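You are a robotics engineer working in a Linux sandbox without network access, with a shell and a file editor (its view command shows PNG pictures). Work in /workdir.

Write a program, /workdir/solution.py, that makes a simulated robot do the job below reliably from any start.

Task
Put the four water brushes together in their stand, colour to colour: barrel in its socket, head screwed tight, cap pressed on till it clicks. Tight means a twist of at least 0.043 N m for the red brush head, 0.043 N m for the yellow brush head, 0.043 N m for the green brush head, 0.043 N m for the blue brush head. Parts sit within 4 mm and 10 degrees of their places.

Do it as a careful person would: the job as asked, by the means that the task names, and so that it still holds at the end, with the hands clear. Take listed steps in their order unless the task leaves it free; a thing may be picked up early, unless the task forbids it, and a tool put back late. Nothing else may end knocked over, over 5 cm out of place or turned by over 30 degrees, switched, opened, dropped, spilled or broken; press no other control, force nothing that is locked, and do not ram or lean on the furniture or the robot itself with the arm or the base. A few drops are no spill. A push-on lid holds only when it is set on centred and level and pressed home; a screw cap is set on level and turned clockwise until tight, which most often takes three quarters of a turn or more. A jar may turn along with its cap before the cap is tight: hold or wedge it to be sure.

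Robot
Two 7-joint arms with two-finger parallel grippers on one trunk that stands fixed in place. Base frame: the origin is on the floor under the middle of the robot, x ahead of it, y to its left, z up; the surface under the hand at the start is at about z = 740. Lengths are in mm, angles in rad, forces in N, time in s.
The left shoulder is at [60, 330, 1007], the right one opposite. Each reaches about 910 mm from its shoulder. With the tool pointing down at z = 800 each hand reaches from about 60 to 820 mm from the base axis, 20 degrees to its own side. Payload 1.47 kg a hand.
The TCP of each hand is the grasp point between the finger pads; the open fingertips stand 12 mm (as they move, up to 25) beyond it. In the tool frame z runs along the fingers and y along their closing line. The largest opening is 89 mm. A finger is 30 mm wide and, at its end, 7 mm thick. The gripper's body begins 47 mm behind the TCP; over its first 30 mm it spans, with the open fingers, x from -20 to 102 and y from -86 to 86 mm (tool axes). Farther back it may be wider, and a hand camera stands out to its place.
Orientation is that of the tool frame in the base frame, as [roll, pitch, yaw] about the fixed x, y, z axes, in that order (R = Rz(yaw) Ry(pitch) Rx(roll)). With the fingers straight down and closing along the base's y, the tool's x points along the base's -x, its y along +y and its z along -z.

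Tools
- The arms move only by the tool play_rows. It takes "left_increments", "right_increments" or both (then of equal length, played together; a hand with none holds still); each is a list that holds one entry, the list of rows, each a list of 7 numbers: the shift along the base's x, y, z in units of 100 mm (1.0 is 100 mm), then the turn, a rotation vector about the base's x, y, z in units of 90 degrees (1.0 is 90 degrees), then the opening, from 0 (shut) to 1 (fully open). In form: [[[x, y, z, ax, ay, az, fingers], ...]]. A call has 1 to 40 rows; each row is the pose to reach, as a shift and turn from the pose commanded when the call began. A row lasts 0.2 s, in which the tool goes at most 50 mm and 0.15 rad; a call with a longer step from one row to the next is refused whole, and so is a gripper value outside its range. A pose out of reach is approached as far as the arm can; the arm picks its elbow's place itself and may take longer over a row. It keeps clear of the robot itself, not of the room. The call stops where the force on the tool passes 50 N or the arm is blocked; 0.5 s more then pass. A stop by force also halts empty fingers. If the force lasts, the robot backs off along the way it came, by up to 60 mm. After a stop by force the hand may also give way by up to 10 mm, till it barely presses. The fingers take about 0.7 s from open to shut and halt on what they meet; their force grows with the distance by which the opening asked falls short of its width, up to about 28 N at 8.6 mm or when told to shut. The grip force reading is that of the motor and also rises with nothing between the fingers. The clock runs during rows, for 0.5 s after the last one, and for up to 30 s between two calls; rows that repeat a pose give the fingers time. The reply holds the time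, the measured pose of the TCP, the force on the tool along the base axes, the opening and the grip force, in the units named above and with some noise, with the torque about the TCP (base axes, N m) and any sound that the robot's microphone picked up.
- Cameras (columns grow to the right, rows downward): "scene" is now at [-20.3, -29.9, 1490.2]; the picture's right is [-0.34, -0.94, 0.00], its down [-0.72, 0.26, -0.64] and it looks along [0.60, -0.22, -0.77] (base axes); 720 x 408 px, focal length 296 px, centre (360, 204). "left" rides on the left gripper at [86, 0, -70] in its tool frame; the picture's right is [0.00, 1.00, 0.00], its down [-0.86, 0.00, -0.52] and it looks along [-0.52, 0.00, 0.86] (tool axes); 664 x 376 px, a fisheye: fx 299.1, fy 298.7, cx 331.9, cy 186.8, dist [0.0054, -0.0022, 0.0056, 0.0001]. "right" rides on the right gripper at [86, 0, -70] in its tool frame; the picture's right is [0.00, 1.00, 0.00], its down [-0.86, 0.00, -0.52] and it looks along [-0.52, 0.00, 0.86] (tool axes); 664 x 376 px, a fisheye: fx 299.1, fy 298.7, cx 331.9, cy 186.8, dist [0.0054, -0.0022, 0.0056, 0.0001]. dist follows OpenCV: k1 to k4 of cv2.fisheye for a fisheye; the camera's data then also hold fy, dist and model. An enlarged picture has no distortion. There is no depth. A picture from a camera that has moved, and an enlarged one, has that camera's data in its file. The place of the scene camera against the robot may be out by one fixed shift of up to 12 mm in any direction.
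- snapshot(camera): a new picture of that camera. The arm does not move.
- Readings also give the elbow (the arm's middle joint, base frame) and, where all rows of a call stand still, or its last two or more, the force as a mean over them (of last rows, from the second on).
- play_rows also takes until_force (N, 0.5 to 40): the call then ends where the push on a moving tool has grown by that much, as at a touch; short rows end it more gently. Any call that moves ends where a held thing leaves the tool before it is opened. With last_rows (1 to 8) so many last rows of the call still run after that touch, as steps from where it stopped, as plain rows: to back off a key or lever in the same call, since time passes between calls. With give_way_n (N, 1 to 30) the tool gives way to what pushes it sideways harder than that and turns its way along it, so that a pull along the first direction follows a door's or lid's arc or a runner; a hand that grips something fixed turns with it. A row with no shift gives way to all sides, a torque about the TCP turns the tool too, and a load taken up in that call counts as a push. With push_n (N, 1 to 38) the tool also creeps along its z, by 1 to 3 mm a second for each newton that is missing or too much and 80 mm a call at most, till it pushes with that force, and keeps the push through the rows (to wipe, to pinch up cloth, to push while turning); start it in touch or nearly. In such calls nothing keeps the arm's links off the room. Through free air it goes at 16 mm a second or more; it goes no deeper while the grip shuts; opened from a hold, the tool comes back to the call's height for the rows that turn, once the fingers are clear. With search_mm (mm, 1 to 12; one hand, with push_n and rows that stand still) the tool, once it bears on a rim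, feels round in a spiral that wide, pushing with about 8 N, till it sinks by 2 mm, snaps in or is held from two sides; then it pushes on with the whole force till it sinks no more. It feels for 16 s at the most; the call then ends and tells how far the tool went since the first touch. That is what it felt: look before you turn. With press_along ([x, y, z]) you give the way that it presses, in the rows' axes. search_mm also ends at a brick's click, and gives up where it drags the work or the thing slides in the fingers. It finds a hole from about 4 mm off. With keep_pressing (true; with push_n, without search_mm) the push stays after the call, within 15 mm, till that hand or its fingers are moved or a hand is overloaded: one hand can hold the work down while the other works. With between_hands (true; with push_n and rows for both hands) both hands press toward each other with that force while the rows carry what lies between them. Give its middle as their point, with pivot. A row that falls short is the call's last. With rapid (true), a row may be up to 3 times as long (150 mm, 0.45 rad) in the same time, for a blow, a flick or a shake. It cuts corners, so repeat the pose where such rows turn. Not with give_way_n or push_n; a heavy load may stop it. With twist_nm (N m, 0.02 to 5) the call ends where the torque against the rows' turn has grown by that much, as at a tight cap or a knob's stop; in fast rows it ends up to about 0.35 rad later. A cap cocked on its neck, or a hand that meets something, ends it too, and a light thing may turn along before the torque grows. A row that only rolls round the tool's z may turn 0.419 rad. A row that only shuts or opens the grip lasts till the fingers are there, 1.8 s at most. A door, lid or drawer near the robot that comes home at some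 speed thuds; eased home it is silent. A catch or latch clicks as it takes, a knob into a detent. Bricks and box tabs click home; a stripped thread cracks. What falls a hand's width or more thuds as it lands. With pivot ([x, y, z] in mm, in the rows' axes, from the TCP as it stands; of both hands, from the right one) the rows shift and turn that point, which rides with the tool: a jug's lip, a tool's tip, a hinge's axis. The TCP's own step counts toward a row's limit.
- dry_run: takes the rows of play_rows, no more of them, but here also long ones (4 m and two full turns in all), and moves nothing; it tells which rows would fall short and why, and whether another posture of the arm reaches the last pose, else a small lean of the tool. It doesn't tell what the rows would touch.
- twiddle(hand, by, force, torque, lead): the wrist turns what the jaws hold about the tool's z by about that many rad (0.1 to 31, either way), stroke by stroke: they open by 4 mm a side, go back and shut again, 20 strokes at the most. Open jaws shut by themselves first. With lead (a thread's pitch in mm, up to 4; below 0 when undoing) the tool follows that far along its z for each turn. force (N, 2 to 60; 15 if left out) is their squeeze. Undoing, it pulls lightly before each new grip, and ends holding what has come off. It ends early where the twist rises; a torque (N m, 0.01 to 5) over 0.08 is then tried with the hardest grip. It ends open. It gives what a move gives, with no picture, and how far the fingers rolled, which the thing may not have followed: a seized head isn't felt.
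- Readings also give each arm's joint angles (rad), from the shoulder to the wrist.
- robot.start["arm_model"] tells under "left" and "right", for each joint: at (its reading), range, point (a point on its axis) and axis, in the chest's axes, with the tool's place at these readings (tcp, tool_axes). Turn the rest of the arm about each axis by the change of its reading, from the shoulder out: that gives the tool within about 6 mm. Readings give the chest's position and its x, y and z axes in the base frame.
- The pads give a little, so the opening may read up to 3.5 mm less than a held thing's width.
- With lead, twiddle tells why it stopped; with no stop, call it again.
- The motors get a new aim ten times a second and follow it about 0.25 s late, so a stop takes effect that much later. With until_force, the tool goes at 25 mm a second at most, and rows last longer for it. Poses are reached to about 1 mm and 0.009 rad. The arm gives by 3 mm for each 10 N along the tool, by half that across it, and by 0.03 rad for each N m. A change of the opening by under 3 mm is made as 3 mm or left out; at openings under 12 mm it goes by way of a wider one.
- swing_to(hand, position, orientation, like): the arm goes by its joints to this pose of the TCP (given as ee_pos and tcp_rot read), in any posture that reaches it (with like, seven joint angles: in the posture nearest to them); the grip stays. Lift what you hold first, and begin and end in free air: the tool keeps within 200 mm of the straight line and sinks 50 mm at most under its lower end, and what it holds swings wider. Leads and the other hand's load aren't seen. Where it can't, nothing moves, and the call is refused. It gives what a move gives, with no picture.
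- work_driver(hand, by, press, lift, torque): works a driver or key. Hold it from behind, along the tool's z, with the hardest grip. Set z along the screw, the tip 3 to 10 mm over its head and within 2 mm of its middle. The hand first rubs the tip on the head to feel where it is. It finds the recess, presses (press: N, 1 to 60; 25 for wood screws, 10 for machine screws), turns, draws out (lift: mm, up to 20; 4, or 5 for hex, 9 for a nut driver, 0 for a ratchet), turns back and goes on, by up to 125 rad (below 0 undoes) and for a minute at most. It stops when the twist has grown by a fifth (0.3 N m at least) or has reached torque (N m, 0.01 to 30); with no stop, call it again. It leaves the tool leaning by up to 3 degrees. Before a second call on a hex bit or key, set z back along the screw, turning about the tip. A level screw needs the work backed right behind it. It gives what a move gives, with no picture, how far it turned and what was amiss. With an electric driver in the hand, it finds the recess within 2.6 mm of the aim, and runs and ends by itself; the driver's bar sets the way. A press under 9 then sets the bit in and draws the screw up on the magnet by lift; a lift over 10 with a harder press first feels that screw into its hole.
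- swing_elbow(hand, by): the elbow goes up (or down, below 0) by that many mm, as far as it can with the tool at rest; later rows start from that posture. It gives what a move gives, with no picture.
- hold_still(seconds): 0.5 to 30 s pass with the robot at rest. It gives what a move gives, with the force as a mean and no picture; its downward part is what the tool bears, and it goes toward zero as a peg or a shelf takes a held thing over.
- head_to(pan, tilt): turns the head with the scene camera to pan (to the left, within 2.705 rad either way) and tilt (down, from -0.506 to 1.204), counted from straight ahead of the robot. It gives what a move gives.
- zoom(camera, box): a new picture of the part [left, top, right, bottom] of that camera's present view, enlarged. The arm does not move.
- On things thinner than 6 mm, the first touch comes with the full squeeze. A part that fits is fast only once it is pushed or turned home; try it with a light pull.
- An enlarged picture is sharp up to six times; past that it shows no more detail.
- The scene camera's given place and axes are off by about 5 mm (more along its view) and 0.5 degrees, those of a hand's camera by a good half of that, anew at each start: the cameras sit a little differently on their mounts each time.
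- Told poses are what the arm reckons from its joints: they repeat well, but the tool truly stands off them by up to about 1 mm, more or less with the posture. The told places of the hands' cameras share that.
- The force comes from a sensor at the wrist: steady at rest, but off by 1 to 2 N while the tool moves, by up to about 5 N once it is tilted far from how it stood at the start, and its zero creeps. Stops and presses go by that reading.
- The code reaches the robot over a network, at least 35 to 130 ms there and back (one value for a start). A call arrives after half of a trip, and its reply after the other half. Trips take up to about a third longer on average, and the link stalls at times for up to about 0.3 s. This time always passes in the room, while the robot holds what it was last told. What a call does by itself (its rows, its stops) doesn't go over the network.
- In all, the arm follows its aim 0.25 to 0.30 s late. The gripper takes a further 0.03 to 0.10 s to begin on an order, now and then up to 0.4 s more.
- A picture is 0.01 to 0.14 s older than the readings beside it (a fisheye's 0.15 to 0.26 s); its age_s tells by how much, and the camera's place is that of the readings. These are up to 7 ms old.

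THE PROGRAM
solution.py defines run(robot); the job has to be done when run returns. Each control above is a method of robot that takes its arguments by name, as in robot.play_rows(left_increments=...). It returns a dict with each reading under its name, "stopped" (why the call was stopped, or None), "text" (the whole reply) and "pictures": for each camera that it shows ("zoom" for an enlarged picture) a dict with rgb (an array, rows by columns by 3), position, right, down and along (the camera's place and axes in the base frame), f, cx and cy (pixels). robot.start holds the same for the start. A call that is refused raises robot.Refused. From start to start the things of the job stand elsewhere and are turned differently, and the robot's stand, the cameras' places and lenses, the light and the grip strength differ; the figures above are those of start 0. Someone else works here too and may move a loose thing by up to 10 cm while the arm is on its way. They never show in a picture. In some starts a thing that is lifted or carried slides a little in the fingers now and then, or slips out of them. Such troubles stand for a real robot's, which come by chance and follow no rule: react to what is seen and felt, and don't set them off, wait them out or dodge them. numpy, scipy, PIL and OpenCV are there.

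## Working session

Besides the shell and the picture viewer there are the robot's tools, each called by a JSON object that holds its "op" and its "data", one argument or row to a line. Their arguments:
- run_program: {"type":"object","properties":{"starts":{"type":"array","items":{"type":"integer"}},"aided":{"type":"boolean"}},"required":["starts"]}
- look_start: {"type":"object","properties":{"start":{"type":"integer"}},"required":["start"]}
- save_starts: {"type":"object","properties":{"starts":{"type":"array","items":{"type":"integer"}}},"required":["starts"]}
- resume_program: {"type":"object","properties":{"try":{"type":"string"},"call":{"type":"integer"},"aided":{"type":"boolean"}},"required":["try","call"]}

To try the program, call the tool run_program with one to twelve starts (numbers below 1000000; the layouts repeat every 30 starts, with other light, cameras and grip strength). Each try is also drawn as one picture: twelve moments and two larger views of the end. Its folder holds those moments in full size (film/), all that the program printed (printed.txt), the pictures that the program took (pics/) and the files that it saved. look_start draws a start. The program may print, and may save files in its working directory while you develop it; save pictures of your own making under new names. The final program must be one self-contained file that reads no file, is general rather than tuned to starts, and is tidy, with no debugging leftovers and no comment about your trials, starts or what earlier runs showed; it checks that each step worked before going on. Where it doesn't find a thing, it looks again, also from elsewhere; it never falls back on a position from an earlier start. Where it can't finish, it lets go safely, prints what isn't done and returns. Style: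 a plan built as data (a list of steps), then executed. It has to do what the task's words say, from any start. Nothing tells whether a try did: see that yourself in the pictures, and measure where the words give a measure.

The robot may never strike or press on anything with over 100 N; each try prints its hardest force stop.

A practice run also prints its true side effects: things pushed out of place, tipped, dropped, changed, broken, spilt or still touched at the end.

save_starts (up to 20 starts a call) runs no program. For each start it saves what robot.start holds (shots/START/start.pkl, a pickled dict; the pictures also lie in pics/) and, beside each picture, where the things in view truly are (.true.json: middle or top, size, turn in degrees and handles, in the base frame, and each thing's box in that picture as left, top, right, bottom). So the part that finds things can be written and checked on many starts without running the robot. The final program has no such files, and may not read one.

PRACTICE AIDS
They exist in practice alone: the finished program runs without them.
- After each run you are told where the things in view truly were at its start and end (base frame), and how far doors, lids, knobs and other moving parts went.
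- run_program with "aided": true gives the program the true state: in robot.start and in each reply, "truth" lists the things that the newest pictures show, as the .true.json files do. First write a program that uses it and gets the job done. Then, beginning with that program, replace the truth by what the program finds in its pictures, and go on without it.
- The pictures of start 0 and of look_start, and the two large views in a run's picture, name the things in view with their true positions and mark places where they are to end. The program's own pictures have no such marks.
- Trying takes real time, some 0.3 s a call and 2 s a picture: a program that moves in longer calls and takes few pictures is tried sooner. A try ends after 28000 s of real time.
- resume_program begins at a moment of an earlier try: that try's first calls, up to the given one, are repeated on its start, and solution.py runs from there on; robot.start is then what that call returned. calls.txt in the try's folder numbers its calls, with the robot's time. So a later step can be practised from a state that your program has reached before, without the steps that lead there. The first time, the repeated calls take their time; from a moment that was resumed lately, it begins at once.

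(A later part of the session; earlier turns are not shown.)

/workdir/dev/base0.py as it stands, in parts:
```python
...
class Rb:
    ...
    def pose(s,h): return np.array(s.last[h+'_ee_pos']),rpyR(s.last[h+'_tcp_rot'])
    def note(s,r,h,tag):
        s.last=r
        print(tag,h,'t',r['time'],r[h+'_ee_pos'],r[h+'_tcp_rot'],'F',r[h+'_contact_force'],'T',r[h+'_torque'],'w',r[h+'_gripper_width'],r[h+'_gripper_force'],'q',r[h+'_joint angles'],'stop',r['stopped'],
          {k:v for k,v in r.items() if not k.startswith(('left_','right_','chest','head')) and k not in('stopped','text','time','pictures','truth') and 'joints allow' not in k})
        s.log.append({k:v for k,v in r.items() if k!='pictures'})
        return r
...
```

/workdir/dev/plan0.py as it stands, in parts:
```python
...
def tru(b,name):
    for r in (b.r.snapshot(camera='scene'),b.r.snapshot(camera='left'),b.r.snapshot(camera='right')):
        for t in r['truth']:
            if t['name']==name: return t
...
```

View /tmp/m.png

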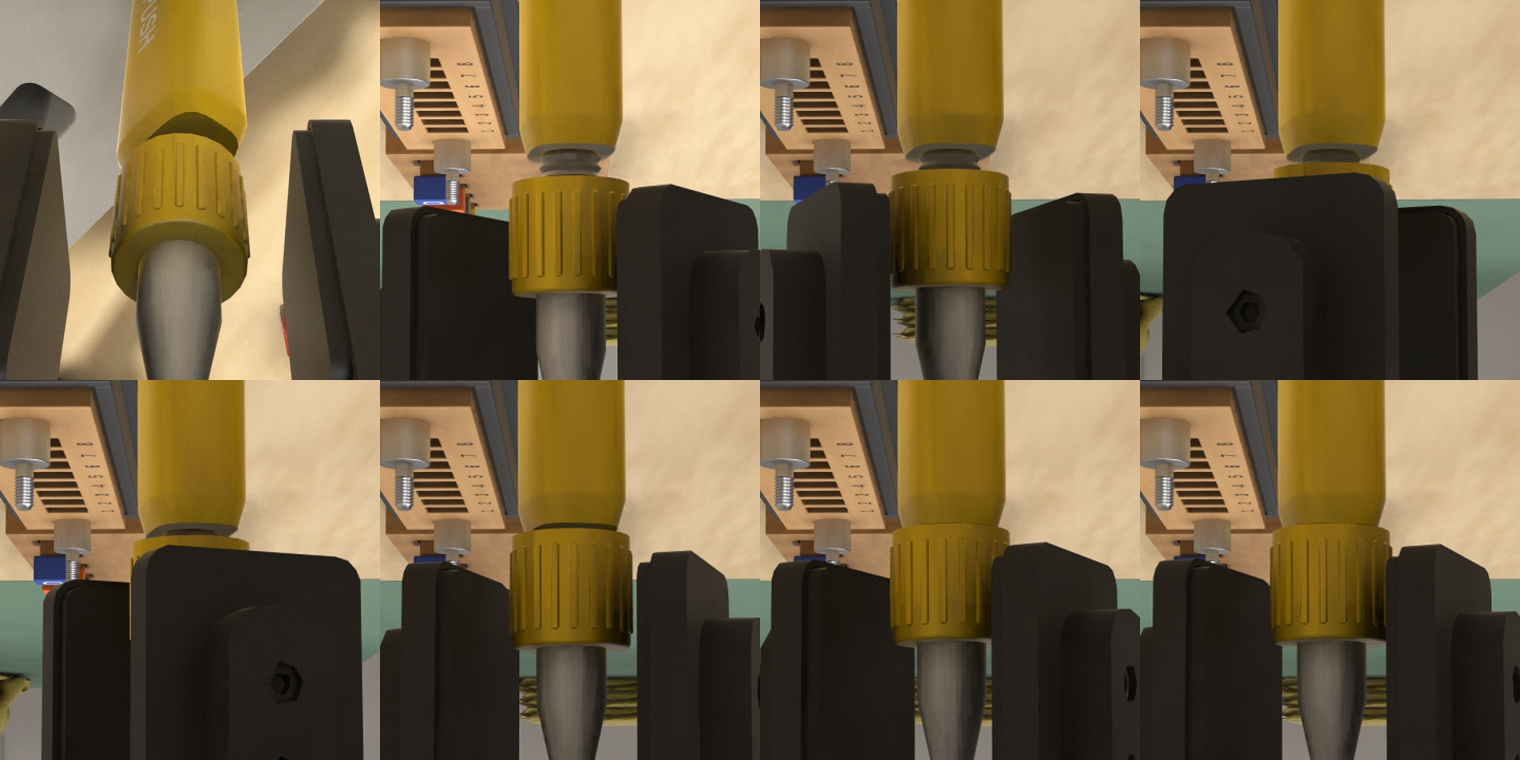

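```bash
cd /workdir; ls; ls dev; ls runs; wc -l dev/*.py; cat dev/base0.py dev/kin0.py dev/plan0.py
```

```text
dev
pics
runs
shots
solution.py
start0
base0.py
cam0.py
kin0.py
mont.py
plan0.py
sh.py
truth.py
002_start1
004_start0
005_start0
006_start0
007_start0
008_start0
009_start0
010_start0
011_start0
012_start0
013_start0
014_start0
015_start0
016_start0
   35 dev/base0.py
   26 dev/cam0.py
   30 dev/kin0.py
   14 dev/mont.py
   45 dev/plan0.py
   23 dev/sh.py
   15 dev/truth.py
  188 total
import numpy as np, time, os, json, pickle
from scipy.spatial.transform import Rotation as Ro
def rpyR(r): return Ro.from_euler('xyz',r).as_matrix()
def Rrpy(R): return Ro.from_matrix(R).as_euler('xyz').tolist()
def rv(v): return Ro.from_rotvec(v).as_matrix()
def frame(z,x):
    z=np.array(z,float); z/=np.linalg.norm(z); x=np.array(x,float); x-=z*(x@z); x/=np.linalg.norm(x)
    return np.c_[x,np.cross(z,x),z]
class Rb:
    def __init__(s,robot):
        s.r=robot; s.last=robot.start; s.g={h:s.last[h+'_gripper_width']/88.8 for h in('left','right')}
        s.cmd={h:s.pose(h) for h in('left','right')}; s.log=[]
    def pose(s,h): return np.array(s.last[h+'_ee_pos']),rpyR(s.last[h+'_tcp_rot'])
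    def note(s,r,h,tag):
        s.last=r
        print(tag,h,'t',r['time'],r[h+'_ee_pos'],r[h+'_tcp_rot'],'F',r[h+'_contact_force'],'T',r[h+'_torque'],'w',r[h+'_gripper_width'],r[h+'_gripper_force'],'q',r[h+'_joint angles'],'stop',r['stopped'],
          {k:v for k,v in r.items() if not k.startswith(('left_','right_','chest','head')) and k not in('stopped','text','time','pictures','truth') and 'joints allow' not in k})
        s.log.append({k:v for k,v in r.items() if k!='pictures'})
        return r
    def move(s,h,p=None,R=None,g=None,step=25,turn=0.1,hold=1,tag='move',**kw):
        p0,R0=s.cmd[h]
        p=p0 if p is None else np.array(p,float); R=R0 if R is None else R
        if g is not None: s.g[h]=min(1,g/88.8)
        d=p-p0; w=Ro.from_matrix(R@R0.T).as_rotvec()
        n=max(1,int(np.ceil(max(np.linalg.norm(d)/step,np.linalg.norm(w)/turn))))
        n=min(n,40-hold)
        rows=[list(d*min(i,n)/n/100)+list(w*min(i,n)/n/(np.pi/2))+[min(1,s.g[h])] for i in range(1,n+1+hold)]
        r=s.r.play_rows(**{h+'_increments':[[[float(v) for v in row] for row in rows]]},**kw)
        s.note(r,h,tag)
        s.cmd[h]=(p,R) if not r['stopped'] and not kw else s.pose(h)
        return r
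    def swing(s,h,p,R,like=None):
        kw={} if like is None else dict(like=[float(v) for v in like])
        r=s.r.swing_to(hand=h,position=[float(v) for v in p],orientation=Rrpy(R),**kw); s.note(r,h,'swing'); s.cmd[h]=(np.array(p,float),R); return r
DOWN=frame([0,0,-1],[-1,0,0])
SH={'left':np.array([60.,330,1007]),'right':np.array([60.,-330,1007])}
SG={'left':np.array([-1.,1,-1,1,-1,1,-1]),'right':np.ones(7)}
LO=np.array([-3.054,-2.024,-3.054,-0.052,-3.054,-1.658,-3.054]); HI=np.array([3.054,2.059,3.054,3.159,3.054,3.106,3.054])
def Rz(a):
    c,s=np.cos(a),np.sin(a); o=np.zeros_like(c); return np.stack([c,-s,o,s,c,o,o,o,o+1],-1).reshape(np.shape(a)+(3,3))
def Ry(a):
    c,s=np.cos(a),np.sin(a); o=np.zeros_like(c); return np.stack([c,o,s,o,o+1,o,-s,o,c],-1).reshape(np.shape(a)+(3,3))
def fk(h,q):
    q=np.asarray(q,float)*SG[h]
    R2=Rz(q[...,0])@Ry(q[...,1]); R3=R2@Rz(q[...,2]); E=SH[h]+R3@[52.5,0,293]; R4=R3@Ry(q[...,3]); W=E+R4@[-77.5,0,342.5]
    R5=R4@Rz(q[...,4]); R6=R5@Ry(q[...,5]); P=W+R6@[-76,0,247]; R=R6@Rz(q[...,6]+np.pi)
    return dict(R2=R2,R3=R3,E=E,R4=R4,W=W,R5=R5,R6=R6,P=P,R=R)
def ik(h,p,R,n=360):
    q7=np.linspace(-3.05,3.05,n); R6=R@Rz(-q7-np.pi); d=p-R6@[-76,0,247]-SH[h]; L=np.linalg.norm(d,axis=-1); d=d/L[:,None]
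    a,b=np.hypot(52.5,293),np.hypot(77.5,342.5)
    with np.errstate(invalid='ignore'):
        q4=np.arctan2(52.5,293)+np.arctan2(77.5,342.5)+np.arccos((L*L-a*a-b*b)/(2*a*b))
        d3=np.array([52.5,0,293])+Ry(q4)@[-77.5,0,342.5]; g=np.arctan2(d3[:,0],d3[:,2]); y5=R6[:,:,1]
        k=(d*y5).sum(-1); u=y5-k[:,None]*d; m=np.linalg.norm(u,axis=-1); u/=m[:,None]
        ph=np.arccos(-k/m/np.tan(q4-g))
    out=[]
    for s in(1,-1):
        e=np.cos(ph)[:,None]*u+s*np.sin(ph)[:,None]*np.cross(d,u); y3=np.cross(d,e); z3=np.cos(g)[:,None]*d-np.sin(g)[:,None]*e; x3=np.cross(y3,z3)
        R4=np.stack([x3,y3,z3],-1)@Ry(q4)
        q5=np.arctan2(-(y5*R4[:,:,0]).sum(-1),(y5*R4[:,:,1]).sum(-1)); z6=R6[:,:,2]
        q6=np.arctan2((z6*np.cross(y5,R4[:,:,2])).sum(-1),(z6*R4[:,:,2]).sum(-1))
        for t in(1,-1):
            out.append(np.stack([np.arctan2(t*z3[:,1],t*z3[:,0]),t*np.arccos(np.clip(z3[:,2],-1,1)),np.arctan2(t*y3[:,2],-t*x3[:,2]),q4,q5,q6,q7],-1))
    q=np.concatenate(out); q=q[np.all((q>LO)&(q<HI),-1)]
    return q*SG[h]
ARM=[('R2',0,(0,80,0),58),('R2',0,(0,75,65),52),('R2',0,(0,25,130),50),('R2',0,(0,0,190),50),
     ('R3',1,(-45,0,-50),50),('R3',1,(0,0,0),54),('R3',1,(0,-50,0),50),('R4',1,(0,-95,0),48),('R4',1,(-40,-100,35),40),('R4',1,(-77,-90,75),44),('R4',1,(-77,-45,75),46),('R4',1,(-77,0,80),50),('R4',1,(-77,0,135),46),('R4',1,(-77,0,185),46),
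     ('R5',2,(0,-15,-120),40),('R5',2,(0,-60,-65),32),('R5',2,(0,-62,0),42),('R6',2,(0,-5,0),46),('R6',2,(0,25,0),44),('R6',2,(-76,0,-10),46),('R6',2,(-76,0,45),44),('R6',2,(-76,0,100),44),('R6',2,(-76,0,160),52)]
RAD=np.array([a[3] for a in ARM],float)
def spheres(h,f):
    O=[SH[h],f['E'],f['W']]
    return np.stack([O[o]+f[k]@(np.array(c,float)*[1,SG[h][0],1]) for k,o,c,r in ARM],-2)
def clear0(h,q,wall=-597):
    f=fk(h,q); S=np.concatenate([spheres(h,f),(f["P"]+f["R"]@[0,0,-50])[...,None,:]],-2); r=np.r_[RAD,50]
    return (np.minimum(np.minimum(S[...,1]-wall,S[...,2]-740),860-S[...,0])-r).min(-1)
def swing_ok(h,path):
    P=fk(h,path)['P']; a,b=P[:,:1],P[:,-1:]; d=b-a
    t=np.clip(((P-a)*d).sum(-1)/((d*d).sum(-1)+1e-6),0,1)
    return np.linalg.norm(P-a-t[...,None]*d,axis=-1).max(1), np.minimum(a[:,0,2],b[:,0,2])-P[...,2].min(1)
def goto(b,h,p,R,show=False):
    q0=np.array(b.last[h+'_joint angles']); Q=ik(h,np.array(p,float),R)
    path=q0+(Q-q0)[:,None]*np.linspace(0,1,25)[:,None]
    dev,sink=swing_ok(h,path)
    c=clear0(h,path); cost=np.abs(Q-q0).sum(1)*10-np.minimum(c.min(1),20)*5-np.minimum(c[:,-1],60)+300*np.maximum(0,.4-np.minimum(Q*SG[h]-LO,HI-Q*SG[h])).sum(1)+np.maximum(0,dev-170)*10+np.maximum(0,sink-35)*10
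    for i in np.argsort(cost)[::5][:3]:
        print('try',Q[i].round(2),c[i].min().round(),c[i,-1].round(),dev[i].round(),sink[i].round())
        if c[i].min()<0: continue
        try: return b.swing(h,p,R,Q[i])
        except b.r.Refused as e: print('refused',e)
def camto(c,d,up):
    d=np.array(d,float); d/=np.linalg.norm(d); up=np.array(up,float); up-=d*(up@d); up/=np.linalg.norm(up)
    R=frame(0.8545*d-0.5195*(-up),-0.5195*d-0.8545*(-up))
    return np.array(c,float)-R@[86,0,-70],R
def dirv(a): return np.array([np.cos(np.radians(a)),np.sin(np.radians(a)),0])
UP=np.array([0,0,1.])
def aim(b,cam,P,size):
    p,R=b.pose(cam); c=p+R@[86,0,-70]; d=R.T@(np.array(P)-c); z=d@[-.5195,0,.8545]; x=d[1]; y=d@[-.8545,0,-.5195]
    r=np.hypot(x,y); t=np.arctan2(r,z); u=332+299*t*x/r; v=187+299*t*y/r; h=299*size/2/np.linalg.norm(d)
    return b.r.zoom(camera=cam,box=[int(max(0,u-h)),int(max(0,v-h)),int(min(664,u+h)),int(min(376,v+h))])
def aims(b,P,size):
    c=b.r.start['pictures']['scene'] if 'scene' in b.r.start.get('pictures',{}) else b.r.snapshot(camera='scene')['pictures']['scene']
    d=np.array(P)-c['position']; z=d@c['along']; u=c['cx']+c['f']*(d@c['right'])/z; v=c['cy']+c['f']*(d@c['down'])/z; h=c['f']*size/2/z
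    return b.r.zoom(camera='scene',box=[int(u-h),int(v-h),int(u+h),int(v+h)])
def tru(b,name):
    for r in (b.r.snapshot(camera='scene'),b.r.snapshot(camera='left'),b.r.snapshot(camera='right')):
        for t in r['truth']:
            if t['name']==name: return t
def lean(a,th):
    a=np.array(a,float); u=UP-a*a[2]; u/=np.linalg.norm(u); th=np.radians(th)
    return frame(-a*np.sin(th)-u*np.cos(th),-a*np.cos(th)+u*np.sin(th))
```

```bash
cd /workdir; cat dev/cam0.py dev/truth.py dev/mont.py dev/sh.py; tail -n 80 solution.py; cat runs/016_start0/calls.txt | tail -n 30
```

```text
import numpy as np, json, cv2
def load(p):
    c=json.load(open(p+'.json')); c['rgb']=cv2.imread(p+'.png')[:,:,::-1].copy()
    for k in('position','right','down','along'): c[k]=np.array(c[k])
    return c
def proj(c,P):
    d=np.asarray(P,float)-c['position']; x=d@c['right']; y=d@c['down']; z=d@c['along']
    if c.get('model')=='fisheye':
        r=np.hypot(x,y)+1e-9; t=np.arctan2(r,z); k=c['dist']; td=t*(1+k[0]*t**2+k[1]*t**4+k[2]*t**6+k[3]*t**8)
        return np.stack([c['cx']+c['f']*td*x/r,c['cy']+c['fy']*td*y/r],-1)
    z=np.maximum(z,1e-3)
    return np.stack([c['cx']+c['f']*x/z,c['cy']+c['f']*y/z],-1)
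def ray(c,u,v):
    x=(u-c['cx'])/c['f']; y=(v-c['cy'])/c.get('fy',c['f'])
    if c.get('model')=='fisheye':
        td=np.hypot(x,y); t=td; k=c['dist']
        for _ in range(8): t=td/(1+k[0]*t**2+k[1]*t**4+k[2]*t**6+k[3]*t**8)
        d=c['right']*np.sin(t)*x/td+c['down']*np.sin(t)*y/td+c['along']*np.cos(t)
    else: d=c['right']*x+c['down']*y+c['along']
    return d/np.linalg.norm(d)
def onz(c,u,v,z=740):
    d=ray(c,u,v); return c['position']+d*(z-c['position'][2])/d[2]
def ortho(c,x0,x1,y0,y1,s,z=740):
    X,Y=np.meshgrid(np.arange(x1,x0,-s),np.arange(y1,y0,-s),indexing='ij')
    uv=proj(c,np.stack([X,Y,np.full_like(X,z,float)],-1)).astype(np.float32)
    return cv2.remap(np.ascontiguousarray(c['rgb']),uv[...,0],uv[...,1],cv2.INTER_LINEAR)
import json,glob,pickle
def truth(s):
    T={}
    for c in ['scene','right','left']:
        d=json.load(open(f'/workdir/shots/{s}/pics/000_{c}.true.json'))
        for t in d['things']:
            T.setdefault(t['name'],t)
    return T
def start(s):
    return pickle.load(open(f'/workdir/shots/{s}/start.pkl','rb'))
if __name__=='__main__':
    for s in range(30):
        T=truth(s); d=start(s)
        print('---',s,d['left_ee_pos'],d['right_ee_pos'],d['chest position'])
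        print('  '+' | '.join(f"{n.replace('brush ','')} {[int(v) for v in t['centre']]} y{t['yaw']:.0f} t{t['tilt']}" for n,t in T.items() if 'stamp' not in n and 'thumb' not in n and ('brush' in n or 'board' in n)))
import sys,cv2,numpy as np
def mont(files,out,cols=2,w=None):
    ims=[cv2.imread(f) if isinstance(f,str) else f for f in files]
    if w: ims=[cv2.resize(i,(w,int(i.shape[0]*w/i.shape[1])),interpolation=cv2.INTER_AREA) for i in ims]
    W=max(i.shape[1] for i in ims)
    rows=[]
    for k in range(0,len(ims),cols):
        r=ims[k:k+cols]; H=max(i.shape[0] for i in r)
        row=np.zeros((H,W*cols,3),np.uint8)
        for j,i in enumerate(r): row[:i.shape[0],j*W:j*W+i.shape[1]]=i
        rows.append(row)
    cv2.imwrite(out,np.vstack(rows))
if __name__=='__main__':
    mont(sys.argv[4:],sys.argv[1],int(sys.argv[2]),int(sys.argv[3]) or None)
import pickle,cv2,sys
sys.path.insert(0,'/workdir/dev')
from mont import mont
from cam0 import *
exec(open('/workdir/dev/base0.py').read()); exec(open('/workdir/dev/kin0.py').read())
np.set_printoptions(precision=3,suppress=True,linewidth=150)
exec(open('/workdir/dev/plan0.py').read())
def over(c,h,q,k=1.3):
    im=cv2.resize(c['rgb'][:,:,::-1],None,fx=k,fy=k)
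    sp=spheres(h,fk(h,q))
    for s,ra in zip(sp,RAD):
        d=s-c['position']; L=np.linalg.norm(d); d/=L; u=np.cross(d,[0,0,1]); u/=np.linalg.norm(u); v=np.cross(d,u); t=np.linspace(0,6.283,30)[:,None]
        if d@c['along']>0.3: cv2.polylines(im,[(k*proj(c,s+ra*(np.cos(t)*u+np.sin(t)*v))).astype(np.int32)],True,(0,0,255),1)
    return im
def rect(c,o,ex,ey,ext,s,st,gam=1):
    U,V=np.meshgrid(np.arange(ext[0],ext[1],s),np.arange(ext[2],ext[3],s))
    uv=proj(c,np.array(o)+U[...,None]*np.array(ex)+V[...,None]*np.array(ey)).astype(np.float32)
    im=cv2.remap(np.ascontiguousarray(c['rgb'][:,:,::-1]),uv[...,0]-.5,uv[...,1]-.5,cv2.INTER_LINEAR); im=(255*(im/255.)**gam).astype(np.uint8)
    for u in range(-400,400,st):
        x=int(round((u-ext[0])/s)); cv2.line(im,(x,0),(x,3000),(0,0,255) if u==0 else (0,200,0),1); cv2.putText(im,str(u),(x,10),0,0.35,(255,0,0))
        y=int(round((u-ext[2])/s)); cv2.line(im,(0,y),(3000,y),(0,0,255) if u==0 else (0,200,0),1); cv2.putText(im,str(u),(0,y),0,0.35,(255,0,0))
    return im
def dirv(a): return np.array([np.cos(np.radians(a)),np.sin(np.radians(a)),0])
def Rz(a):
    c,s=np.cos(a),np.sin(a); o=np.zeros_like(c); return np.stack([c,-s,o,s,c,o,o,o,o+1],-1).reshape(np.shape(a)+(3,3))
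def Ry(a):
    c,s=np.cos(a),np.sin(a); o=np.zeros_like(c); return np.stack([c,o,s,o,o+1,o,-s,o,c],-1).reshape(np.shape(a)+(3,3))
def fk(h,q):
    q=np.asarray(q,float)*SG[h]
    R2=Rz(q[...,0])@Ry(q[...,1]); R3=R2@Rz(q[...,2]); E=SH[h]+R3@[52.5,0,293]; R4=R3@Ry(q[...,3]); W=E+R4@[-77.5,0,342.5]
    R5=R4@Rz(q[...,4]); R6=R5@Ry(q[...,5]); P=W+R6@[-76,0,247]; R=R6@Rz(q[...,6]+np.pi)
    return dict(R2=R2,R3=R3,E=E,R4=R4,W=W,R5=R5,R6=R6,P=P,R=R)
def ik(h,p,R,n=360):
    q7=np.linspace(-3.05,3.05,n); R6=R@Rz(-q7-np.pi); d=p-R6@[-76,0,247]-SH[h]; L=np.linalg.norm(d,axis=-1); d=d/L[:,None]
    a,b=np.hypot(52.5,293),np.hypot(77.5,342.5)
    with np.errstate(invalid='ignore'):
        q4=np.arctan2(52.5,293)+np.arctan2(77.5,342.5)+np.arccos((L*L-a*a-b*b)/(2*a*b))
        d3=np.array([52.5,0,293])+Ry(q4)@[-77.5,0,342.5]; g=np.arctan2(d3[:,0],d3[:,2]); y5=R6[:,:,1]
        k=(d*y5).sum(-1); u=y5-k[:,None]*d; m=np.linalg.norm(u,axis=-1); u/=m[:,None]
        ph=np.arccos(-k/m/np.tan(q4-g))
    out=[]
    for s in(1,-1):
        e=np.cos(ph)[:,None]*u+s*np.sin(ph)[:,None]*np.cross(d,u); y3=np.cross(d,e); z3=np.cos(g)[:,None]*d-np.sin(g)[:,None]*e; x3=np.cross(y3,z3)
        R4=np.stack([x3,y3,z3],-1)@Ry(q4)
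        q5=np.arctan2(-(y5*R4[:,:,0]).sum(-1),(y5*R4[:,:,1]).sum(-1)); z6=R6[:,:,2]
        q6=np.arctan2((z6*np.cross(y5,R4[:,:,2])).sum(-1),(z6*R4[:,:,2]).sum(-1))
        for t in(1,-1):
            out.append(np.stack([np.arctan2(t*z3[:,1],t*z3[:,0]),t*np.arccos(np.clip(z3[:,2],-1,1)),np.arctan2(t*y3[:,2],-t*x3[:,2]),q4,q5,q6,q7],-1))
    q=np.concatenate(out); q=q[np.all((q>LO)&(q<HI),-1)]
    return q*SG[h]
ARM=[('R2',0,(0,80,0),58),('R2',0,(0,75,65),52),('R2',0,(0,25,130),50),('R2',0,(0,0,190),50),
     ('R3',1,(-45,0,-50),50),('R3',1,(0,0,0),54),('R3',1,(0,-50,0),50),('R4',1,(0,-95,0),48),('R4',1,(-40,-100,35),40),('R4',1,(-77,-90,75),44),('R4',1,(-77,-45,75),46),('R4',1,(-77,0,80),50),('R4',1,(-77,0,135),46),('R4',1,(-77,0,185),46),
     ('R5',2,(0,-15,-120),40),('R5',2,(0,-60,-65),32),('R5',2,(0,-62,0),42),('R6',2,(0,-5,0),46),('R6',2,(0,25,0),44),('R6',2,(-76,0,-10),46),('R6',2,(-76,0,45),44),('R6',2,(-76,0,100),44),('R6',2,(-76,0,160),52)]
RAD=np.array([a[3] for a in ARM],float)
def spheres(h,f):
    O=[SH[h],f['E'],f['W']]
    return np.stack([O[o]+f[k]@(np.array(c,float)*[1,SG[h][0],1]) for k,o,c,r in ARM],-2)
def clear0(h,q,wall=-597):
    f=fk(h,q); S=np.concatenate([spheres(h,f),(f["P"]+f["R"]@[0,0,-50])[...,None,:]],-2); r=np.r_[RAD,50]
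    return (np.minimum(np.minimum(S[...,1]-wall,S[...,2]-740),860-S[...,0])-r).min(-1)
def swing_ok(h,path):
    P=fk(h,path)['P']; a,b=P[:,:1],P[:,-1:]; d=b-a
    t=np.clip(((P-a)*d).sum(-1)/((d*d).sum(-1)+1e-6),0,1)
    return np.linalg.norm(P-a-t[...,None]*d,axis=-1).max(1), np.minimum(a[:,0,2],b[:,0,2])-P[...,2].min(1)
def goto(b,h,p,R,show=False):
    q0=np.array(b.last[h+'_joint angles']); Q=ik(h,np.array(p,float),R)
    path=q0+(Q-q0)[:,None]*np.linspace(0,1,25)[:,None]
    dev,sink=swing_ok(h,path)
    c=clear0(h,path); cost=np.abs(Q-q0).sum(1)*10-np.minimum(c.min(1),20)*5-np.minimum(c[:,-1],60)+300*np.maximum(0,.4-np.minimum(Q*SG[h]-LO,HI-Q*SG[h])).sum(1)+np.maximum(0,dev-170)*10+np.maximum(0,sink-35)*10
    for i in np.argsort(cost)[::5][:3]:
        print('try',Q[i].round(2),c[i].min().round(),c[i,-1].round(),dev[i].round(),sink[i].round())
        if c[i].min()<0: continue
        try: return b.swing(h,p,R,Q[i])
        except b.r.Refused as e: print('refused',e)
def camto(c,d,up):
    d=np.array(d,float); d/=np.linalg.norm(d); up=np.array(up,float); up-=d*(up@d); up/=np.linalg.norm(up)
    R=frame(0.8545*d-0.5195*(-up),-0.5195*d-0.8545*(-up))
    return np.array(c,float)-R@[86,0,-70],R
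def dirv(a): return np.array([np.cos(np.radians(a)),np.sin(np.radians(a)),0])
UP=np.array([0,0,1.])
def aim(b,cam,P,size):
    p,R=b.pose(cam); c=p+R@[86,0,-70]; d=R.T@(np.array(P)-c); z=d@[-.5195,0,.8545]; x=d[1]; y=d@[-.8545,0,-.5195]
    r=np.hypot(x,y); t=np.arctan2(r,z); u=332+299*t*x/r; v=187+299*t*y/r; h=299*size/2/np.linalg.norm(d)
    return b.r.zoom(camera=cam,box=[int(max(0,u-h)),int(max(0,v-h)),int(min(664,u+h)),int(min(376,v+h))])
def aims(b,P,size):
    c=b.r.start['pictures']['scene'] if 'scene' in b.r.start.get('pictures',{}) else b.r.snapshot(camera='scene')['pictures']['scene']
    d=np.array(P)-c['position']; z=d@c['along']; u=c['cx']+c['f']*(d@c['right'])/z; v=c['cy']+c['f']*(d@c['down'])/z; h=c['f']*size/2/z
    return b.r.zoom(camera='scene',box=[int(u-h),int(v-h),int(u+h),int(v+h)])
def tru(b,name):
    for r in (b.r.snapshot(camera='scene'),b.r.snapshot(camera='left'),b.r.snapshot(camera='right')):
        for t in r['truth']:
            if t['name']==name: return t
def lean(a,th):
    a=np.array(a,float); u=UP-a*a[2]; u/=np.linalg.norm(u); th=np.radians(th)
    return frame(-a*np.sin(th)-u*np.cos(th),-a*np.cos(th)+u*np.sin(th))
def run(robot):
    b=Rb(robot); h='left'
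    S=np.array([503,-95,851.])
    p,R=b.pose(h); b.move(h,p-R[:,2]*50)
    R=frame(-UP,dirv(120)); p=S+UP*25
    goto(b,h,p+UP*70,R); b.move(h,p+UP*10,R,g=30); b.move(h,p,R,step=4,until_force=4); aim(b,h,S,50); aim(b,'right',S,50)
    for i in range(6):
        r=b.note(robot.twiddle(hand=h,by=4,lead=1.8,torque=0.05),h,'tw'); aim(b,'right',S,50); t=tru(b,'yellow brush head'); print(t['centre'],t['yaw'],t['tilt'])
79 88.1 s twiddle
80 88.2 s zoom
81 88.3 s snapshot
82 88.4 s snapshot
83 88.5 s snapshot
84 106.5 s twiddle
85 106.6 s zoom
86 106.7 s snapshot
87 106.8 s snapshot
88 106.9 s snapshot
89 123.7 s twiddle
90 123.8 s zoom
91 123.9 s snapshot
92 124.0 s snapshot
93 124.1 s snapshot
94 150.4 s twiddle
95 150.4 s zoom
96 150.6 s snapshot
97 150.7 s snapshot
98 150.8 s snapshot
99 174.8 s twiddle
100 174.9 s zoom
101 175.0 s snapshot
102 175.1 s snapshot
103 175.2 s snapshot
104 186.5 s twiddle
105 186.6 s zoom
106 186.7 s snapshot
107 186.8 s snapshot
108 186.9 s snapshot
```

View /workdir/start0/pics/000_scene.png

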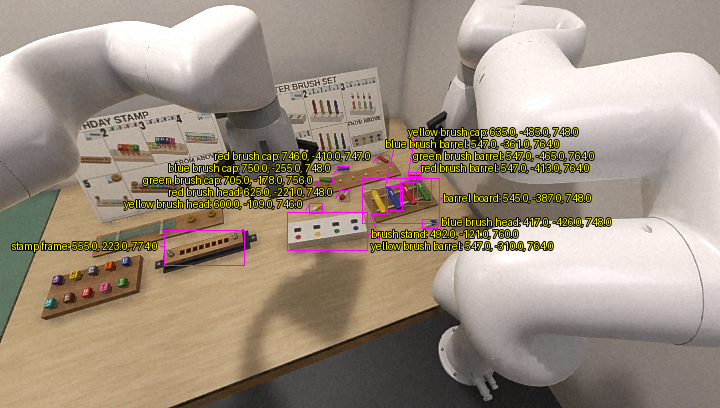

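View /workdir/start0/pics/000_right.png

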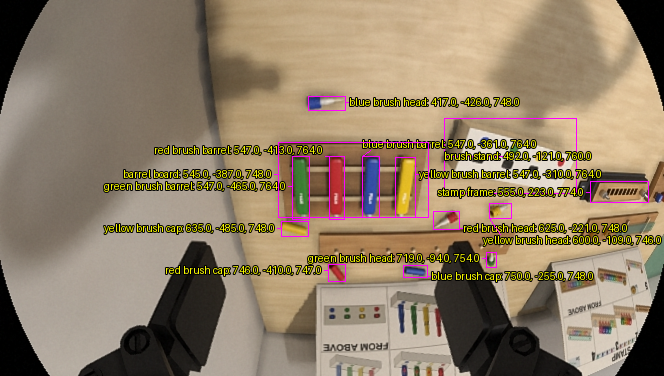

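```bash
cd /workdir; ls runs/016_start0 runs/016_start0/pics | head -100; cat runs/016_start0/printed.txt | cut -c1-600; python3 dev/truth.py | head -20
```

```text
runs/016_start0:
calls.txt
film
film.png
pics
printed.txt
solution.py

runs/016_start0/pics:
088_left.json
088_left.png
094_zoom.json
094_zoom.png
095_zoom.json
095_zoom.png
098_zoom.json
098_zoom.png
099_scene.json
099_scene.png
100_left.json
100_left.png
101_right.json
101_right.png
104_zoom.json
104_zoom.png
105_scene.json
105_scene.png
106_left.json
106_left.png
107_right.json
107_right.png
110_zoom.json
110_zoom.png
111_scene.json
111_scene.png
112_left.json
112_left.png
113_right.json
113_right.png
116_zoom.json
116_zoom.png
117_scene.json
117_scene.png
118_left.json
118_left.png
119_right.json
119_right.png
122_zoom.json
122_zoom.png
123_scene.json
123_scene.png
124_left.json
124_left.png
125_right.json
125_right.png
128_zoom.json
128_zoom.png
129_scene.json
129_scene.png
130_left.json
130_left.png
131_right.json
131_right.png
move left t 71.4 [437.2, -83.5, 877.1] [3.138, 1.187, 2.977] F [-0.3, 0.0, 0.3] T [0.0, 0.03, -0.01] w 33.9 0.0 q [1.876, 0.424, -0.857, 2.258, -1.822, 0.635, -0.496] stop None {}
try [ 1.35  0.67 -0.85  1.38  0.51  1.31  2.57] 106.0 206.0 101.0 0.0
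swing left t 75.7 [503.0, -94.9, 946.5] [3.14, 0.0, 2.095] F [-0.1, 0.0, 0.2] T [-0.01, -0.01, 0.0] w 33.9 0.1 q [1.326, 0.651, -0.806, 1.388, 0.469, 1.299, 2.594] stop None {}
move left t 77.1 [502.9, -95.2, 885.7] [3.14, 0.0, 2.095] F [0.0, 0.2, 0.2] T [-0.05, 0.0, 0.01] w 30.1 0.0 q [1.326, 0.7, -0.768, 1.487, 0.506, 1.161, 2.566] stop None {}
move left t 78.6 [502.6, -95.1, 875.8] [3.14, 0.0, 2.095] F [-0.3, 0.4, 0.2] T [-0.07, -0.05, 0.01] w 30.1 0.2 q [1.325, 0.709, -0.759, 1.501, 0.515, 1.138, 2.562] stop None {}
tw left t 88.1 [503.3, -95.4, 874.9] [-3.14, 0.003, -1.906] F [0.0, 0.4, 0.3] T [-0.07, 0.01, 0.0] w 25.9 0.1 q [0.595, 0.583, 0.22, 1.518, -0.141, 1.058, -1.056] stop None {'fingers rolled': 3.997, 'strokes': 2}
[503.0, -95.0, 871.0] -73.0 0
tw left t 106.5 [503.2, -94.4, 874.6] [-3.142, -0.003, -2.749] F [0.1, 0.0, 0.0] T [0.0, 0.01, 0.0] w 25.9 0.1 q [0.429, 0.613, 0.435, 1.517, -0.276, 1.073, -1.822] stop None {'fingers rolled': 3.997, 'strokes': 3}
[503.0, -95.0, 870.0] 58.0 0
tw left t 123.7 [502.5, -94.6, 873.6] [-3.142, -0.003, 2.702] F [0.3, 0.3, -0.2] T [-0.05, 0.04, 0.0] w 25.9 0.0 q [0.295, 0.665, 0.627, 1.508, -0.415, 1.108, -2.574] stop None {'fingers rolled': 3.997, 'strokes': 2}
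[503.0, -95.0, 869.0] -170.0 0
tw left t 150.4 [502.5, -94.4, 873.3] [3.136, 0.0, -1.291] F [-0.1, -0.1, -0.2] T [0.01, 0.0, 0.0] w 25.9 0.3 q [0.56, 0.586, 0.262, 1.522, -0.161, 1.058, -0.433] stop None {'fingers rolled': 3.997, 'strokes': 3}
[503.0, -95.0, 868.0] -39.0 0
tw left t 174.8 [503.2, -95.5, 872.9] [3.138, -0.004, -1.134] F [0.0, -0.1, -0.1] T [0.0, -0.01, 0.0] w 25.9 0.0 q [0.569, 0.586, 0.251, 1.525, -0.154, 1.047, -0.278] stop the twist at the wrist rose to the torque asked for {'fingers rolled': 2.775, 'strokes': 4}
[503.0, -95.0, 868.0] 151.0 0
tw left t 186.5 [503.2, -95.9, 873.0] [3.138, -0.005, -1.232] F [-0.1, -0.2, -0.5] T [0.02, -0.01, -0.01] w 25.9 0.1 q [0.555, 0.588, 0.271, 1.522, -0.166, 1.051, -0.368] stop the twist at the wrist rose to the torque asked for {'fingers rolled': 0.017, 'strokes': 2}
[503.0, -95.0, 868.0] 151.0 0
--- 0 [391.1, -24.6, 1092.3] [398.3, -420.3, 1077.4] [0.0, -0.1, 1006.8]
  stand [492, -121, 760] y-99 t0 | red barrel [547, -413, 764] y-90 t90 | yellow barrel [547, -310, 764] y-90 t90 | green barrel [547, -465, 764] y-90 t90 | blue barrel [547, -361, 764] y-90 t90 | red head [625, -221, 748] y-123 t93 | red cap [746, -410, 747] y-62 t90 | yellow head [600, -109, 746] y69 t103 | yellow cap [635, -485, 748] y-19 t90 | green head [719, -94, 754] y15 t75 | green cap [705, -178, 756] y131 t90 | blue head [417, -426, 748] y97 t93 | blue cap [750, -255, 748] y-14 t90 | barrel board [545, -387, 748] y-90 t0
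--- 1 [462.7, -13.1, 1050.0] [301.1, -387.9, 1072.6] [0.1, 0.0, 1006.9]
  stand [477, -134, 760] y-1 t0 | red barrel [547, -413, 764] y-90 t90 | yellow barrel [547, -309, 764] y-90 t90 | green barrel [547, -465, 764] y-90 t90 | blue barrel [547, -361, 764] y-90 t90 | red head [555, -237, 748] y-116 t93 | red cap [562, -521, 748] y-173 t90 | yellow head [720, -349, 755] y-3 t74 | yellow cap [678, -202, 756] y-55 t90 | green head [678, 22, 748] y-41 t93 | green cap [623, -213, 752] y-173 t106 | blue head [424, -244, 748] y92 t93 | blue cap [441, -372, 748] y-162 t90 | barrel board [545, -387, 748] y-90 t0
--- 2 [461.9, -25.6, 1023.3] [412.3, -323.8, 1066.9] [-0.1, -0.1, 1006.8]
  stand [441, -99, 760] y-24 t0 | red barrel [477, -350, 764] y-101 t90 | yellow barrel [496, -247, 764] y-101 t90 | green barrel [467, -401, 764] y-101 t90 | blue barrel [487, -298, 764] y-101 t90 | red head [686, -62, 746] y-63 t103 | red cap [680, -158, 756] y-50 t90 | yellow head [632, -261, 746] y-118 t103 | yellow cap [496, -547, 748] y-104 t90 | green head [613, -149, 748] y-108 t93 | green cap [757, -468, 752] y47 t106 | blue head [633, 52, 748] y34 t93 | blue cap [765, -398, 747] y-180 t90 | barrel board [480, -324, 748] y-101 t0
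--- 3 [462.4, -13.7, 1094.5] [442.5, -463.9, 1042.7] [-0.0, -0.2, 1006.9]
  stand [544, -25, 760] y10 t0 | red barrel [597, -413, 764] y-90 t90 | yellow barrel [597, -309, 764] y-90 t90 | green barrel [597, -465, 764] y-90 t90 | blue barrel [597, -361, 764] y-90 t90 | red head [475, -128, 748] y124 t93 | red cap [561, -547, 748] y31 t90 | yellow head [540, -191, 746] y-153 t103 | yellow cap [657, -208, 747] y-88 t90 | green head [736, 24, 748] y-63 t93 | green cap [798, -289, 748] y155 t90 | blue head [719, -507, 748] y-124 t93 | blue cap [683, -273, 747] y162 t90 | barrel board [595, -387, 748] y-90 t0
--- 4 [390.7, -30.2, 1081.2] [475.4, -434.9, 1065.9] [0.1, 0.2, 1007.1]
  stand [555, -167, 760] y-90 t0 | red barrel [421, -479, 764] y-121 t90 | yellow barrel [475, -390, 764] y-121 t90 | green barrel [395, -524, 764] y-121 t90 | blue barrel [448, -435, 764] y-121 t90 | red head [483, -154, 748] y149 t93 | red cap [438, -254, 747] y-115 t90 | yellow head [641, -404, 751] y-78 t82 | yellow cap [621, -54, 748] y66 t90 | green head [678, -203, 755] y123 t103 | green cap [622, -262, 748] y43 t90 | blue head [470, -284, 748] y-84 t93 | blue cap [753, -119, 748] y86 t90 | barrel board [434, -456, 748] y-121 t0 | peg board [685, -297, 749] y-90 t0
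--- 5 [512.4, -17.9, 1036.9] [360.8, -371.5, 1011.7] [-0.1, 0.1, 1006.9]
  stand [471, -31, 760] y124 t0 | red barrel [558, -345, 764] y-89 t90 | yellow barrel [557, -241, 764] y-89 t90 | green barrel [559, -397, 764] y-89 t90 | blue barrel [557, -293, 764] y-89 t90 | red head [729, 41, 748] y176 t93 | red cap [503, -463, 747] y-168 t90 | yellow head [603, -140, 748] y-56 t93 | yellow cap [666, -442, 748] y-67 t90 | green head [707, -224, 758] y-17 t86 | green cap [579, -503, 747] y24 t90 | blue head [420, -226, 748] y-130 t93 | blue cap [695, -391, 756] y-97 t90 | barrel board [556, -319, 748] y-89 t0 | peg board [685, -198, 749] y-90 t0
--- 6 [462.9, 16.2, 1034.9] [364.1, -285.6, 1101.0] [-0.1, -0.1, 1007.0]
  stand [489, -58, 760] y-144 t0 | red barrel [556, -441, 764] y-87 t90 | yellow barrel [550, -337, 764] y-87 t90 | green barrel [559, -493, 764] y-87 t90 | blue barrel [553, -389, 764] y-87 t90 | red head [797, -58, 748] y170 t93 | red cap [636, -128, 748] y-179 t90 | yellow head [646, -69, 746] y133 t103 | yellow cap [514, -196, 747] y-54 t90 | green head [630, -243, 748] y62 t93 | green cap [793, -234, 748] y-75 t90 | blue head [664, -9, 748] y-123 t93 | blue cap [552, -209, 748] y-177 t90 | barrel board [553, -415, 748] y-87 t0
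--- 7 [453.0, 91.0, 1026.9] [427.2, -363.9, 1036.8] [-0.1, -0.2, 1007.0]
  stand [456, -63, 760] y-157 t0 | red barrel [547, -363, 764] y-90 t90 | yellow barrel [547, -259, 764] y-90 t90 | green barrel [547, -415, 764] y-90 t90 | blue barrel [547, -311, 764] y-90 t90 | red head [750, -317, 748] y-12 t93 | red cap [766, -140, 747] y27 t90 | yellow head [593, -198, 746] y-93 t103 | yellow cap [642, -434, 748] y-4 t90 | green head [662, 32, 748] y-79 t93 | green cap [451, -351, 747] y-71 t90 | blue head [653, -345, 755] y-27 t103 | blue cap [452, -190, 748] y27 t90 | barrel board [545, -337, 748] y-90 t0
--- 8 [463.3, -5.5, 992.0] [308.1, -408.9, 1069.2] [-0.1, 0.1, 1007.0]
  stand [571, -172, 760] y0 t0 | red barrel [647, -414, 764] y-90 t90 | yellow barrel [647, -310, 764] y-90 t90 | green barrel [647, -466, 764] y-90 t90 | blue barrel [647, -362, 764] y-90 t90 | red head [840, -417, 748] y170 t93 | red cap [732, -419, 752] y179 t77 | yellow head [552, -257, 746] y-140 t103 | yellow cap [560, -104, 748] y63 t90 | green head [638, -91, 748] y-110 t93 | green cap [549, -336, 747] y-158 t90 | blue head [628, -1, 746] y65 t103 | blue cap [733, -496, 748] y-88 t90
--- 9 [455.1, 84.6, 993.4] [355.2, -295.7, 1095.2] [0.0, -0.1, 1006.9]
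  stand [546, 44, 760] y-102 t0 | red barrel [500, -331, 764] y-79 t90 | yellow barrel [480, -229, 764] y-79 t90 | green barrel [510, -382, 764] y-79 t90 | blue barrel [490, -280, 764] y-79 t90 | red head [652, 79, 748] y122 t93 | red cap [755, -402, 748] y-84 t90 | yellow head [759, -184, 755] y-171 t103 | yellow cap [695, -241, 753] y124 t109 | green head [697, -193, 752] y-155 t118 | green cap [545, -126, 747] y-91 t90 | blue head [646, 1, 748] y30 t93 | blue cap [507, -121, 747] y-21 t90 | barrel board [494, -305, 748] y-79 t0Traceback (most recent call last):
  File "/workdir/dev/truth.py", line 15, in <module>
    print('  '+' | '.join(f"{n.replace('brush ','')} {[int(v) for v in t['centre']]} y{t['yaw']:.0f} t{t['tilt']}" for n,t in T.items() if 'stamp' not in n and 'thumb' not in n and ('brush' in n or 'board' in n)))
    ~~~~~^^^^^^^^^^^^^^^^^^^^^^^^^^^^^^^^^^^^^^^^^^^^^^^^^^^^^^^^^^^^^^^^^^^^^^^^^^^^^^^^^^^^^^^^^^^^^^^^^^^^^^^^^^^^^^^^^^^^^^^^^^^^^^^^^^^^^^^^^^^^^^^^^^^^^^^^^^^^^^^^^^^^^^^^^^^^^^^^^^^^^^^^^^^^^^^^^^^^^^^^^^^^
BrokenPipeError: [Errno 32] Broken pipe
```

```bash
cd /workdir; cat dev/base0.py dev/kin0.py dev/plan0.py > solution.py; cat >> solution.py <<'E'
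def run(robot):
    b=Rb.__new__(Rb); b.r=robot; b.log=[]; b.last=robot.hold_still(seconds=0.5); b.g={h:b.last[h+'_gripper_width']/88.8 for h in('left','right')}; b.cmd={h:b.pose(h) for h in('left','right')}
    h='left'; S=np.array([503,-95,851.])
    for tq in (0.06,0.07,0.08,0.1,0.13,0.17,0.25):
        r=b.note(robot.twiddle(hand=h,by=1,lead=1.4,torque=tq),h,'tw %.2f'%tq); print(r['text'][-700:]); t=tru(b,'yellow brush head'); print(t)
E
```

```text
(no output)
```

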